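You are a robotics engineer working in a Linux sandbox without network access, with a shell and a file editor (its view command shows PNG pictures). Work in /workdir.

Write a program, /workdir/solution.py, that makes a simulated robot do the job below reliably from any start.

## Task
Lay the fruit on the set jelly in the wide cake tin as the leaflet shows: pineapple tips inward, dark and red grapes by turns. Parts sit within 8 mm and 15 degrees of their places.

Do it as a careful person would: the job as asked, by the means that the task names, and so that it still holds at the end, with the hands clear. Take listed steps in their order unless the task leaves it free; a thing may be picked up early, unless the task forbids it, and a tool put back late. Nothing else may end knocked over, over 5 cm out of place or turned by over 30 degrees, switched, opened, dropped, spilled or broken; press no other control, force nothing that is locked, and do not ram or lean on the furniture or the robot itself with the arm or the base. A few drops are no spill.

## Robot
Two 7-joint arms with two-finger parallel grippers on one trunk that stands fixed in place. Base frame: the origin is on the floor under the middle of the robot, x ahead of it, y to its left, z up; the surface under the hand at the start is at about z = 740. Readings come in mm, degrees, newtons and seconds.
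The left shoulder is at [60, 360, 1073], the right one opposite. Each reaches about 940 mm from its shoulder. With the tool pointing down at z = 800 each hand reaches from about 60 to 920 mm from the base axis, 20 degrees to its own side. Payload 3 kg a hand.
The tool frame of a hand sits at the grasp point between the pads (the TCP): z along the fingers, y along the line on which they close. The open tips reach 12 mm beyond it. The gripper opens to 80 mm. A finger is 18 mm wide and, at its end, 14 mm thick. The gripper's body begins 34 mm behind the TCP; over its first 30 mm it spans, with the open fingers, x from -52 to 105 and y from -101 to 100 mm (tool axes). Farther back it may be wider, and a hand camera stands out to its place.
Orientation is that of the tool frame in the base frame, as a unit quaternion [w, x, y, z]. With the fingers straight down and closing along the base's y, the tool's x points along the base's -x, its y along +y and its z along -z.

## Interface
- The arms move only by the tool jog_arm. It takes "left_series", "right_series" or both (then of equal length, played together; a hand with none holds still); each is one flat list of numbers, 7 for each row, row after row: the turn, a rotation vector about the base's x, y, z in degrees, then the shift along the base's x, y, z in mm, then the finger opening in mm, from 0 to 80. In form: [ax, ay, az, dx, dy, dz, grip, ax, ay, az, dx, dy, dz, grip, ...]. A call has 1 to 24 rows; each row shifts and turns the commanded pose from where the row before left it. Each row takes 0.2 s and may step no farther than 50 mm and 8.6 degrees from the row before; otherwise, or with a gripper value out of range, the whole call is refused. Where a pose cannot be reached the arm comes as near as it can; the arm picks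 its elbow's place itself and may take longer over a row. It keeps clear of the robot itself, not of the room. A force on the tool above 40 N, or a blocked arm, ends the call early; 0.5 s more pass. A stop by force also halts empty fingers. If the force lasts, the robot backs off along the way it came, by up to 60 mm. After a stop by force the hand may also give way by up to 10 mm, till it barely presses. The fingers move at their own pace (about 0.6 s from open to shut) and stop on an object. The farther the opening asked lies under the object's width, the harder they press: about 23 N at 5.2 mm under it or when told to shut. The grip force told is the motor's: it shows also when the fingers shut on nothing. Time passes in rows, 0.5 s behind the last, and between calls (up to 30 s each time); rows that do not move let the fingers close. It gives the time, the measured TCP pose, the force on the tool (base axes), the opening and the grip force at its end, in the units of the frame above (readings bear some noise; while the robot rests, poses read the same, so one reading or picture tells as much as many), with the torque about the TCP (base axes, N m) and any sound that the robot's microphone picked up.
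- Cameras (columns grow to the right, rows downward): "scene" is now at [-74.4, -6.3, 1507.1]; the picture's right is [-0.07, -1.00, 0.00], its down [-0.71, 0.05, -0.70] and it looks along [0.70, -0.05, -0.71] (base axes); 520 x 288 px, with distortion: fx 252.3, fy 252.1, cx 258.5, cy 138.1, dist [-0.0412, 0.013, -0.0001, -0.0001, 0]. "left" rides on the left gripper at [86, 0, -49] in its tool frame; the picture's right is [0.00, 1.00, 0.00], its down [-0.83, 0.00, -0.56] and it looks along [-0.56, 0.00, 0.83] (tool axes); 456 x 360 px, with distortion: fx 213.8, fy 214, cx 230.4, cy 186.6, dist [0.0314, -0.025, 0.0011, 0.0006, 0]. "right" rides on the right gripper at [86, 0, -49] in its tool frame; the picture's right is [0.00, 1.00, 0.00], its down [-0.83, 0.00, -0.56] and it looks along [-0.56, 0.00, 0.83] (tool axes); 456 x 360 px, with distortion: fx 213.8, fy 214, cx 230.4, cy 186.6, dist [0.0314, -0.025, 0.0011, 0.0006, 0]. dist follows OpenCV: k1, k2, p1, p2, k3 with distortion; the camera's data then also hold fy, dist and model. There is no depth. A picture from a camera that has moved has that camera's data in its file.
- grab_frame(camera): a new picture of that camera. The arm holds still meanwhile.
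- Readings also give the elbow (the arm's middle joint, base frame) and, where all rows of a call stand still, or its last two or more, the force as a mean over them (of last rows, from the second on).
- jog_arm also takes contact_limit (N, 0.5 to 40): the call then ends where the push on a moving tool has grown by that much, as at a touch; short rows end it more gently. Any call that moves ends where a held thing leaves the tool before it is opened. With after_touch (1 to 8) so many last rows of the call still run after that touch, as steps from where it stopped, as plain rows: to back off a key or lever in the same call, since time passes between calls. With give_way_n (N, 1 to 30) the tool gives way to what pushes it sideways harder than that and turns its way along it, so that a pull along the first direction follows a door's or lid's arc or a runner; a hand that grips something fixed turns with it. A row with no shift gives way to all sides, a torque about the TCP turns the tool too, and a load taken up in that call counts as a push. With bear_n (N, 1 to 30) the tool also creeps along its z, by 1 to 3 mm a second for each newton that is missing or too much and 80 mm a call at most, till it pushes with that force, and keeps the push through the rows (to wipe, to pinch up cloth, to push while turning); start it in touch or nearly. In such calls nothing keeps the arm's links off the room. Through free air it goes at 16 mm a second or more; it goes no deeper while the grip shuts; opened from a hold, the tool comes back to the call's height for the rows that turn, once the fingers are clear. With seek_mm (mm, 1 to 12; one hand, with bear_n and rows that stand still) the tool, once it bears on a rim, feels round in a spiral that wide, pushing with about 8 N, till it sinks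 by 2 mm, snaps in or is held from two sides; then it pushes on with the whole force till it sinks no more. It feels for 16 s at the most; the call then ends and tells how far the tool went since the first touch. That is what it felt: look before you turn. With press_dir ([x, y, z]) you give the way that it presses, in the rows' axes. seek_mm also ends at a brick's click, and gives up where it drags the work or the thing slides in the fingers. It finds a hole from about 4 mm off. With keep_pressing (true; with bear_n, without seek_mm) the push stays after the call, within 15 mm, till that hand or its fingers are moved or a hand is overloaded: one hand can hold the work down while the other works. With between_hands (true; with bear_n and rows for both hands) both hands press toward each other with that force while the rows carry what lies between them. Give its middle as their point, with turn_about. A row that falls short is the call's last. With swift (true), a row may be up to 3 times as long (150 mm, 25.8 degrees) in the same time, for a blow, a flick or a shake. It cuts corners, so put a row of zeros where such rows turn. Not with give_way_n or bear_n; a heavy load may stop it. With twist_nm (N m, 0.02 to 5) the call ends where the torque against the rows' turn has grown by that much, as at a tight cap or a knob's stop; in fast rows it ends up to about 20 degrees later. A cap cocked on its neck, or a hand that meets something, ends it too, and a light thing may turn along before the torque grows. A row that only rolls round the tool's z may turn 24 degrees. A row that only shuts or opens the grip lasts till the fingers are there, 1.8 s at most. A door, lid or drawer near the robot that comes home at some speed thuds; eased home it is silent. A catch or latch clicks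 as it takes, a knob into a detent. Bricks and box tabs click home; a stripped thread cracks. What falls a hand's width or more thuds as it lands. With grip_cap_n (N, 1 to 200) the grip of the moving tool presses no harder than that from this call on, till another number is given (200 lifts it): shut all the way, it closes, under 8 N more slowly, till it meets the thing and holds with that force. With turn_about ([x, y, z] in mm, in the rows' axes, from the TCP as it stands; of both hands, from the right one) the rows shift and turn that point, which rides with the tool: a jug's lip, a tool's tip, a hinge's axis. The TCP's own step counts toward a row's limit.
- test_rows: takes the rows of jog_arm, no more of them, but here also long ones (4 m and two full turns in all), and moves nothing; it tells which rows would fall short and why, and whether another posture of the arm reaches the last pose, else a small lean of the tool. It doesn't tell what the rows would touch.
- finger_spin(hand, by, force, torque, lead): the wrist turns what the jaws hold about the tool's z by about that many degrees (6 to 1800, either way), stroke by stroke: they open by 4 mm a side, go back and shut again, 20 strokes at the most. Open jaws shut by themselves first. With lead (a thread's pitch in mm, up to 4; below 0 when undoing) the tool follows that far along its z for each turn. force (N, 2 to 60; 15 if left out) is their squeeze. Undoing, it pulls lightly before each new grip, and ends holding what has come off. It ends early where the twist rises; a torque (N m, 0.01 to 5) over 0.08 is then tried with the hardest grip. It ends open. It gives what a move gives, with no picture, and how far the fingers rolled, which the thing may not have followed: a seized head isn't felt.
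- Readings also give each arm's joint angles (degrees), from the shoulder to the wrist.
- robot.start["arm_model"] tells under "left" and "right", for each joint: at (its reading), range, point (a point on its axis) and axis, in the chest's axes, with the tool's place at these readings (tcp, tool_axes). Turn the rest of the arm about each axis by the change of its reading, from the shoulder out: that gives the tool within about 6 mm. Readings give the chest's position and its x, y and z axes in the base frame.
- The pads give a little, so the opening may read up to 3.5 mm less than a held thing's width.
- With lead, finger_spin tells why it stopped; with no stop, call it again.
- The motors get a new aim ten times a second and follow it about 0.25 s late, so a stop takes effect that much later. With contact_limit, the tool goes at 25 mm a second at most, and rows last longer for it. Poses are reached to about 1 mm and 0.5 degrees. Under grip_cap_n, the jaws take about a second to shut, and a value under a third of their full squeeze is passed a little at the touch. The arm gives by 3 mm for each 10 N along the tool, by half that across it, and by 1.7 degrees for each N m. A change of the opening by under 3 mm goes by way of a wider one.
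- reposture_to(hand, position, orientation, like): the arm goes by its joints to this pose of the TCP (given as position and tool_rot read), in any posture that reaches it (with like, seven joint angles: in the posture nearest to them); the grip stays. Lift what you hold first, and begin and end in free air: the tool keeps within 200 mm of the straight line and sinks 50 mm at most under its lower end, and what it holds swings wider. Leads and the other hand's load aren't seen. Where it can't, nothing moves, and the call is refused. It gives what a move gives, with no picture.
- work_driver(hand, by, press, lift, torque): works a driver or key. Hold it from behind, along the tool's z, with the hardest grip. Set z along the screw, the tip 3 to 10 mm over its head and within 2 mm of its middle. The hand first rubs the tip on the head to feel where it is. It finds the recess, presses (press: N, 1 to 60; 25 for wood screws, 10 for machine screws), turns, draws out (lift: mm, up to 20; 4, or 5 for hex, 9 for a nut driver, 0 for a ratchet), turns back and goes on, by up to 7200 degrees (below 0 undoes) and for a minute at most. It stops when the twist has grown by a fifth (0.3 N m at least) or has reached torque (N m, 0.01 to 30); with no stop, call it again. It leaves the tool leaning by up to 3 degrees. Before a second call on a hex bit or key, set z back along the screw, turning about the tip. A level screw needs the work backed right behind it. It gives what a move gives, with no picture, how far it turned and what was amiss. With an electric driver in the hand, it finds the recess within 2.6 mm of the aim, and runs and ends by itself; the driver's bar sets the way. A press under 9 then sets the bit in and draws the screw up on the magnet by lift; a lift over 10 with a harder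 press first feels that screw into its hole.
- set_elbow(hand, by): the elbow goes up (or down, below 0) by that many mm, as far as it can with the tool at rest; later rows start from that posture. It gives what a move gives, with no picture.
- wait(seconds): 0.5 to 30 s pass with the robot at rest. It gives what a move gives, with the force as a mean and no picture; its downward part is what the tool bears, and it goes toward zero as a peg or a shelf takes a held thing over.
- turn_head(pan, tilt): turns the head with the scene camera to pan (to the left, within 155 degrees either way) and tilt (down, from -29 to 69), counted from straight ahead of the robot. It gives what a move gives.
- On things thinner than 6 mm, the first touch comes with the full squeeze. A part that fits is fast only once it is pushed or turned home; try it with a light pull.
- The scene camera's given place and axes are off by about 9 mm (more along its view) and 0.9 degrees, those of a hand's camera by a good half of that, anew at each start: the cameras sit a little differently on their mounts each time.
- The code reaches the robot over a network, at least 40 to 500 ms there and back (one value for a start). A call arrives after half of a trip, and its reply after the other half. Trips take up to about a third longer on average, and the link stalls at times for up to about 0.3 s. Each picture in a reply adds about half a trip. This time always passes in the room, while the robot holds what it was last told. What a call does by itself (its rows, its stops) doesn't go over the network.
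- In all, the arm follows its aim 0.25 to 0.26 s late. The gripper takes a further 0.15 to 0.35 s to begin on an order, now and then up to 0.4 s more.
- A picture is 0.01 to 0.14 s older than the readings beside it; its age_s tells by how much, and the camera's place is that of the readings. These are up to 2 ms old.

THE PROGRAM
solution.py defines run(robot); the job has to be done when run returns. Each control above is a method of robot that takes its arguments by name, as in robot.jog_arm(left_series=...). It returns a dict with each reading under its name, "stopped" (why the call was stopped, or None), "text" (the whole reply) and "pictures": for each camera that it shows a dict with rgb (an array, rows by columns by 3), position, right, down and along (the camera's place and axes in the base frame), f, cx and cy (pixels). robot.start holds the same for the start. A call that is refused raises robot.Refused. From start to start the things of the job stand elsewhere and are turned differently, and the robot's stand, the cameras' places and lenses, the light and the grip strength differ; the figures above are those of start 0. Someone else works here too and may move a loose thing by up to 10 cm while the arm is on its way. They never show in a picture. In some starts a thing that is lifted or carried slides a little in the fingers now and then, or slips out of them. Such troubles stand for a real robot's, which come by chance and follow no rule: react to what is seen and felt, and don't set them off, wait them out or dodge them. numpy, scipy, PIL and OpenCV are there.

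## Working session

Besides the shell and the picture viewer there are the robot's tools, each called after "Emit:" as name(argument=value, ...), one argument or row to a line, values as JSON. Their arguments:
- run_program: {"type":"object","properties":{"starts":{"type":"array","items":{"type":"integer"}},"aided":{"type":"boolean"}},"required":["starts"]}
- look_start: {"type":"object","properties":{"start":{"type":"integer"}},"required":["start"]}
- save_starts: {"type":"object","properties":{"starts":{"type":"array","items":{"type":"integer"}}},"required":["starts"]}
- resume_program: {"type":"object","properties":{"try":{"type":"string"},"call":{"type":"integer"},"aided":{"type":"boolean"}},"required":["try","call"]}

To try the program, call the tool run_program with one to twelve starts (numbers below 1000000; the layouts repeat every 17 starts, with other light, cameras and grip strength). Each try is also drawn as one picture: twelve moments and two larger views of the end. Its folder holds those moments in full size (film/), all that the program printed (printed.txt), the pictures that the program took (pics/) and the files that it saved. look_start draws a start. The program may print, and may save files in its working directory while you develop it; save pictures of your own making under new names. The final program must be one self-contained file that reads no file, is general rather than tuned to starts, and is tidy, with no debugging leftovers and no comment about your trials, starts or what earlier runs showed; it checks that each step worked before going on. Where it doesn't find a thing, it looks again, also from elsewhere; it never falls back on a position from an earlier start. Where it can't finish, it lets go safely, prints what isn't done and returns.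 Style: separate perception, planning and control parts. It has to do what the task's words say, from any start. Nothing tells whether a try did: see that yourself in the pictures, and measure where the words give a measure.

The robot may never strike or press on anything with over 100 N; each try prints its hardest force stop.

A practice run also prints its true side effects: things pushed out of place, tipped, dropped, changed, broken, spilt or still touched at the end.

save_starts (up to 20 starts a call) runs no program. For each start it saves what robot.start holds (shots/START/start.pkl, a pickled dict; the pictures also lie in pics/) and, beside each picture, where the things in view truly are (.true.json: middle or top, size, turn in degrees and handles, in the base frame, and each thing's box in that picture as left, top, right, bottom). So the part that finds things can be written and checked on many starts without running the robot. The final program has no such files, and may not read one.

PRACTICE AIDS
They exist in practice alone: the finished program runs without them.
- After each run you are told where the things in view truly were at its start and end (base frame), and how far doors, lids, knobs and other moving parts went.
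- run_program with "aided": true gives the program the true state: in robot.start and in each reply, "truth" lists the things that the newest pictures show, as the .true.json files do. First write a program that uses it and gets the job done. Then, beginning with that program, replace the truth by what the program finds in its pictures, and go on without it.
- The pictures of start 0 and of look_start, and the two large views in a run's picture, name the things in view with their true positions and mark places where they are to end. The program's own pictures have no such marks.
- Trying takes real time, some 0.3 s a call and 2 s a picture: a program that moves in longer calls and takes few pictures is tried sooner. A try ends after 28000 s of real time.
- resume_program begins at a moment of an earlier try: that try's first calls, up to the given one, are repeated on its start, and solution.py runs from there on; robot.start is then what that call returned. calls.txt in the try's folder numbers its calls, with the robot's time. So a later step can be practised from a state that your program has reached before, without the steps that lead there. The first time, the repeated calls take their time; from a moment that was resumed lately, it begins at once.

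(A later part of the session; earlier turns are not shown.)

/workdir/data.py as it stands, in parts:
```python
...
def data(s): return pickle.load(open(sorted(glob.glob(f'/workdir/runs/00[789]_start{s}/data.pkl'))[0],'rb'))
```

```bash
cd /workdir; for s in 8 4; do echo == $s; cat runs/016_start$s/log.txt; done; for s in 0 16; do echo == $s; grep -v "pick\|put" runs/016_start$s/log.txt; done
```

```text
== 8
[8] pick -45 0 touch False w 19.5 19.5 slack 113
[13] put -45 0 touch True dz -0.5 slack 110
[19] state ([561.0, 689.0, 748.0], 107.0, 0, [740.0, 756.0])
[24] pick -45 50 touch False w 18.2 18.2 slack 126
[29] put -45 -28 touch False dz -2.2 slack 105
[35] state ([556.0, 694.0, 748.0], -16.0, 162, [736.0, 761.0])
[40] pick -45 50 touch True w 19.4 19.4 slack 128
[45] put -45 -28 touch True dz -0.5 slack 105
[51] state ([565.0, 685.0, 749.0], 38.0, 100, [734.0, 765.0])
[56] pick -45 -28 touch True w 19.6 19.6 slack 103
[61] put -45 50 touch False dz -0.3 slack 127
[67] state ([557.0, 693.0, 748.0], -25.0, 162, [737.0, 760.0])
[72] pick -45 -28 touch True w 19.4 19.4 slack 105
[77] put -45 50 touch False dz 0.5 slack 127
[83] state ([557.0, 696.0, 749.0], 16.0, 100, [734.0, 765.0])
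[88] pick -45 30 touch True w 19.5 19.5 slack 138
[93] put -45 -20 touch False dz -2.0 slack 104
[99] state ([563.0, 687.0, 749.0], -2.0, 135, [733.0, 765.0])
[104] pick -45 40 touch True w 19.9 19.9 slack 141
[109] put -45 -25 touch False dz -0.4 slack 104
[115] state ([569.0, 688.0, 748.0], 5.0, 180, [740.0, 756.0])
[119] w 19.6
[120] None [585.9 669.9 755.8] 19.8 [0.4, 0.2, 0.7]
[128] state ([583.0, 673.0, 749.0], 14.0, 135, [732.0, 765.0])
[132] w 20.4
[133] None [600.  658.  752.5] 20.4 [-1.0, 1.9, 2.1]
[141] state ([600.0, 657.0, 749.0], 34.0, 100, [733.0, 765.0])
== 4
[8] pick -45 0 touch False w 33.0 33.0 slack 122
[13] put -45 0 touch True dz 0.7 slack 114
[19] state ([562.0, 721.0, 759.0], 118.0, 0, [740.0, 778.0])
[24] pick -45 50 touch False w 33.1 33.1 slack 115
[29] put -45 -28 touch True dz 1.3 slack 112
[35] state ([553.0, 731.0, 754.0], -14.0, 107, [729.0, 779.0])
[40] pick -45 -28 touch True w 33.5 33.5 slack 112
[45] put -45 50 touch True dz 4.3 slack 117
[51] state ([569.0, 711.0, 759.0], 124.0, 0, [740.0, 778.0])
[56] pick -45 20 touch False w 32.9 32.9 slack 131
[61] put -45 -15 touch True dz 4.5 slack 110
[67] state ([570.0, 711.0, 759.0], 125.0, 0, [740.0, 778.0])
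[75] pick 15 0 touch False w 26.4 26.4 slack 68
[80] put -45 0 touch True dz -0.4 slack 87
[86] state ([479.0, 620.0, 747.0], -44.0, 0, [740.0, 755.0])
[91] pick -45 50 touch False w 26.5 26.5 slack 150
[96] put -45 -28 touch True dz 4.2 slack 81
[102] state ([481.0, 615.0, 759.0], 135.0, 90, [740.0, 778.0])
[107] pick -45 -28 touch False w 24.9 24.8 slack 80
[112] put -45 50 touch False dz -0.1 slack 151
[118] state ([477.0, 623.0, 747.0], -46.0, 0, [740.0, 755.0])
[123] pick 45 45 touch False w 37.9 37.9 slack 131
[128] put -45 -28 touch True dz 1.6 slack 81
[134] state ([487.0, 618.0, 750.0], -140.0, 90, [731.0, 770.0])
== 0
[19] state ([559.0, 560.0, 748.0], 6.0, 0, [740.0, 756.0])
[34] state ([561.0, 537.0, 748.0], 7.0, 0, [740.0, 756.0])
[49] state ([561.0, 523.0, 748.0], 47.0, 0, [740.0, 756.0])
[64] state ([561.0, 540.0, 748.0], 14.0, 0, [740.0, 756.0])
[79] state ([561.0, 524.0, 748.0], 54.0, 0, [740.0, 756.0])
[94] state ([561.0, 544.0, 748.0], 37.0, 0, [740.0, 756.0])
[109] state ([536.0, 602.0, 748.0], 42.0, 0, [740.0, 756.0])
[124] state ([559.0, 547.0, 748.0], 71.0, 0, [740.0, 756.0])
[139] state ([558.0, 532.0, 748.0], 63.0, 0, [740.0, 756.0])
[154] state ([559.0, 540.0, 748.0], 68.0, 0, [740.0, 756.0])
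== 16
[19] state ([481.0, 660.0, 759.0], 6.0, 0, [740.0, 778.0])
[28] Traceback (most recent call last):
  File "solution.py", line 1352, in run
    try: experiment(_Taped(robot))
         ~~~~~~~~~~^^^^^^^^^^^^^^^
  File "solution.py", line 1391, in experiment
    spot=(480,660); t=fetch('hull',(692,623),spot,55); drops(x,'hull',t,spot,7,70)
                                                       ~~~~~^^^^^^^^^^^^^^^^^^^^^^
  File "solution.py", line 1364, in drops
    t=x.circle(name,t['centre'])
                    ~^^^^^^^^^^
TypeError: 'NoneType' object is not subscriptable
```

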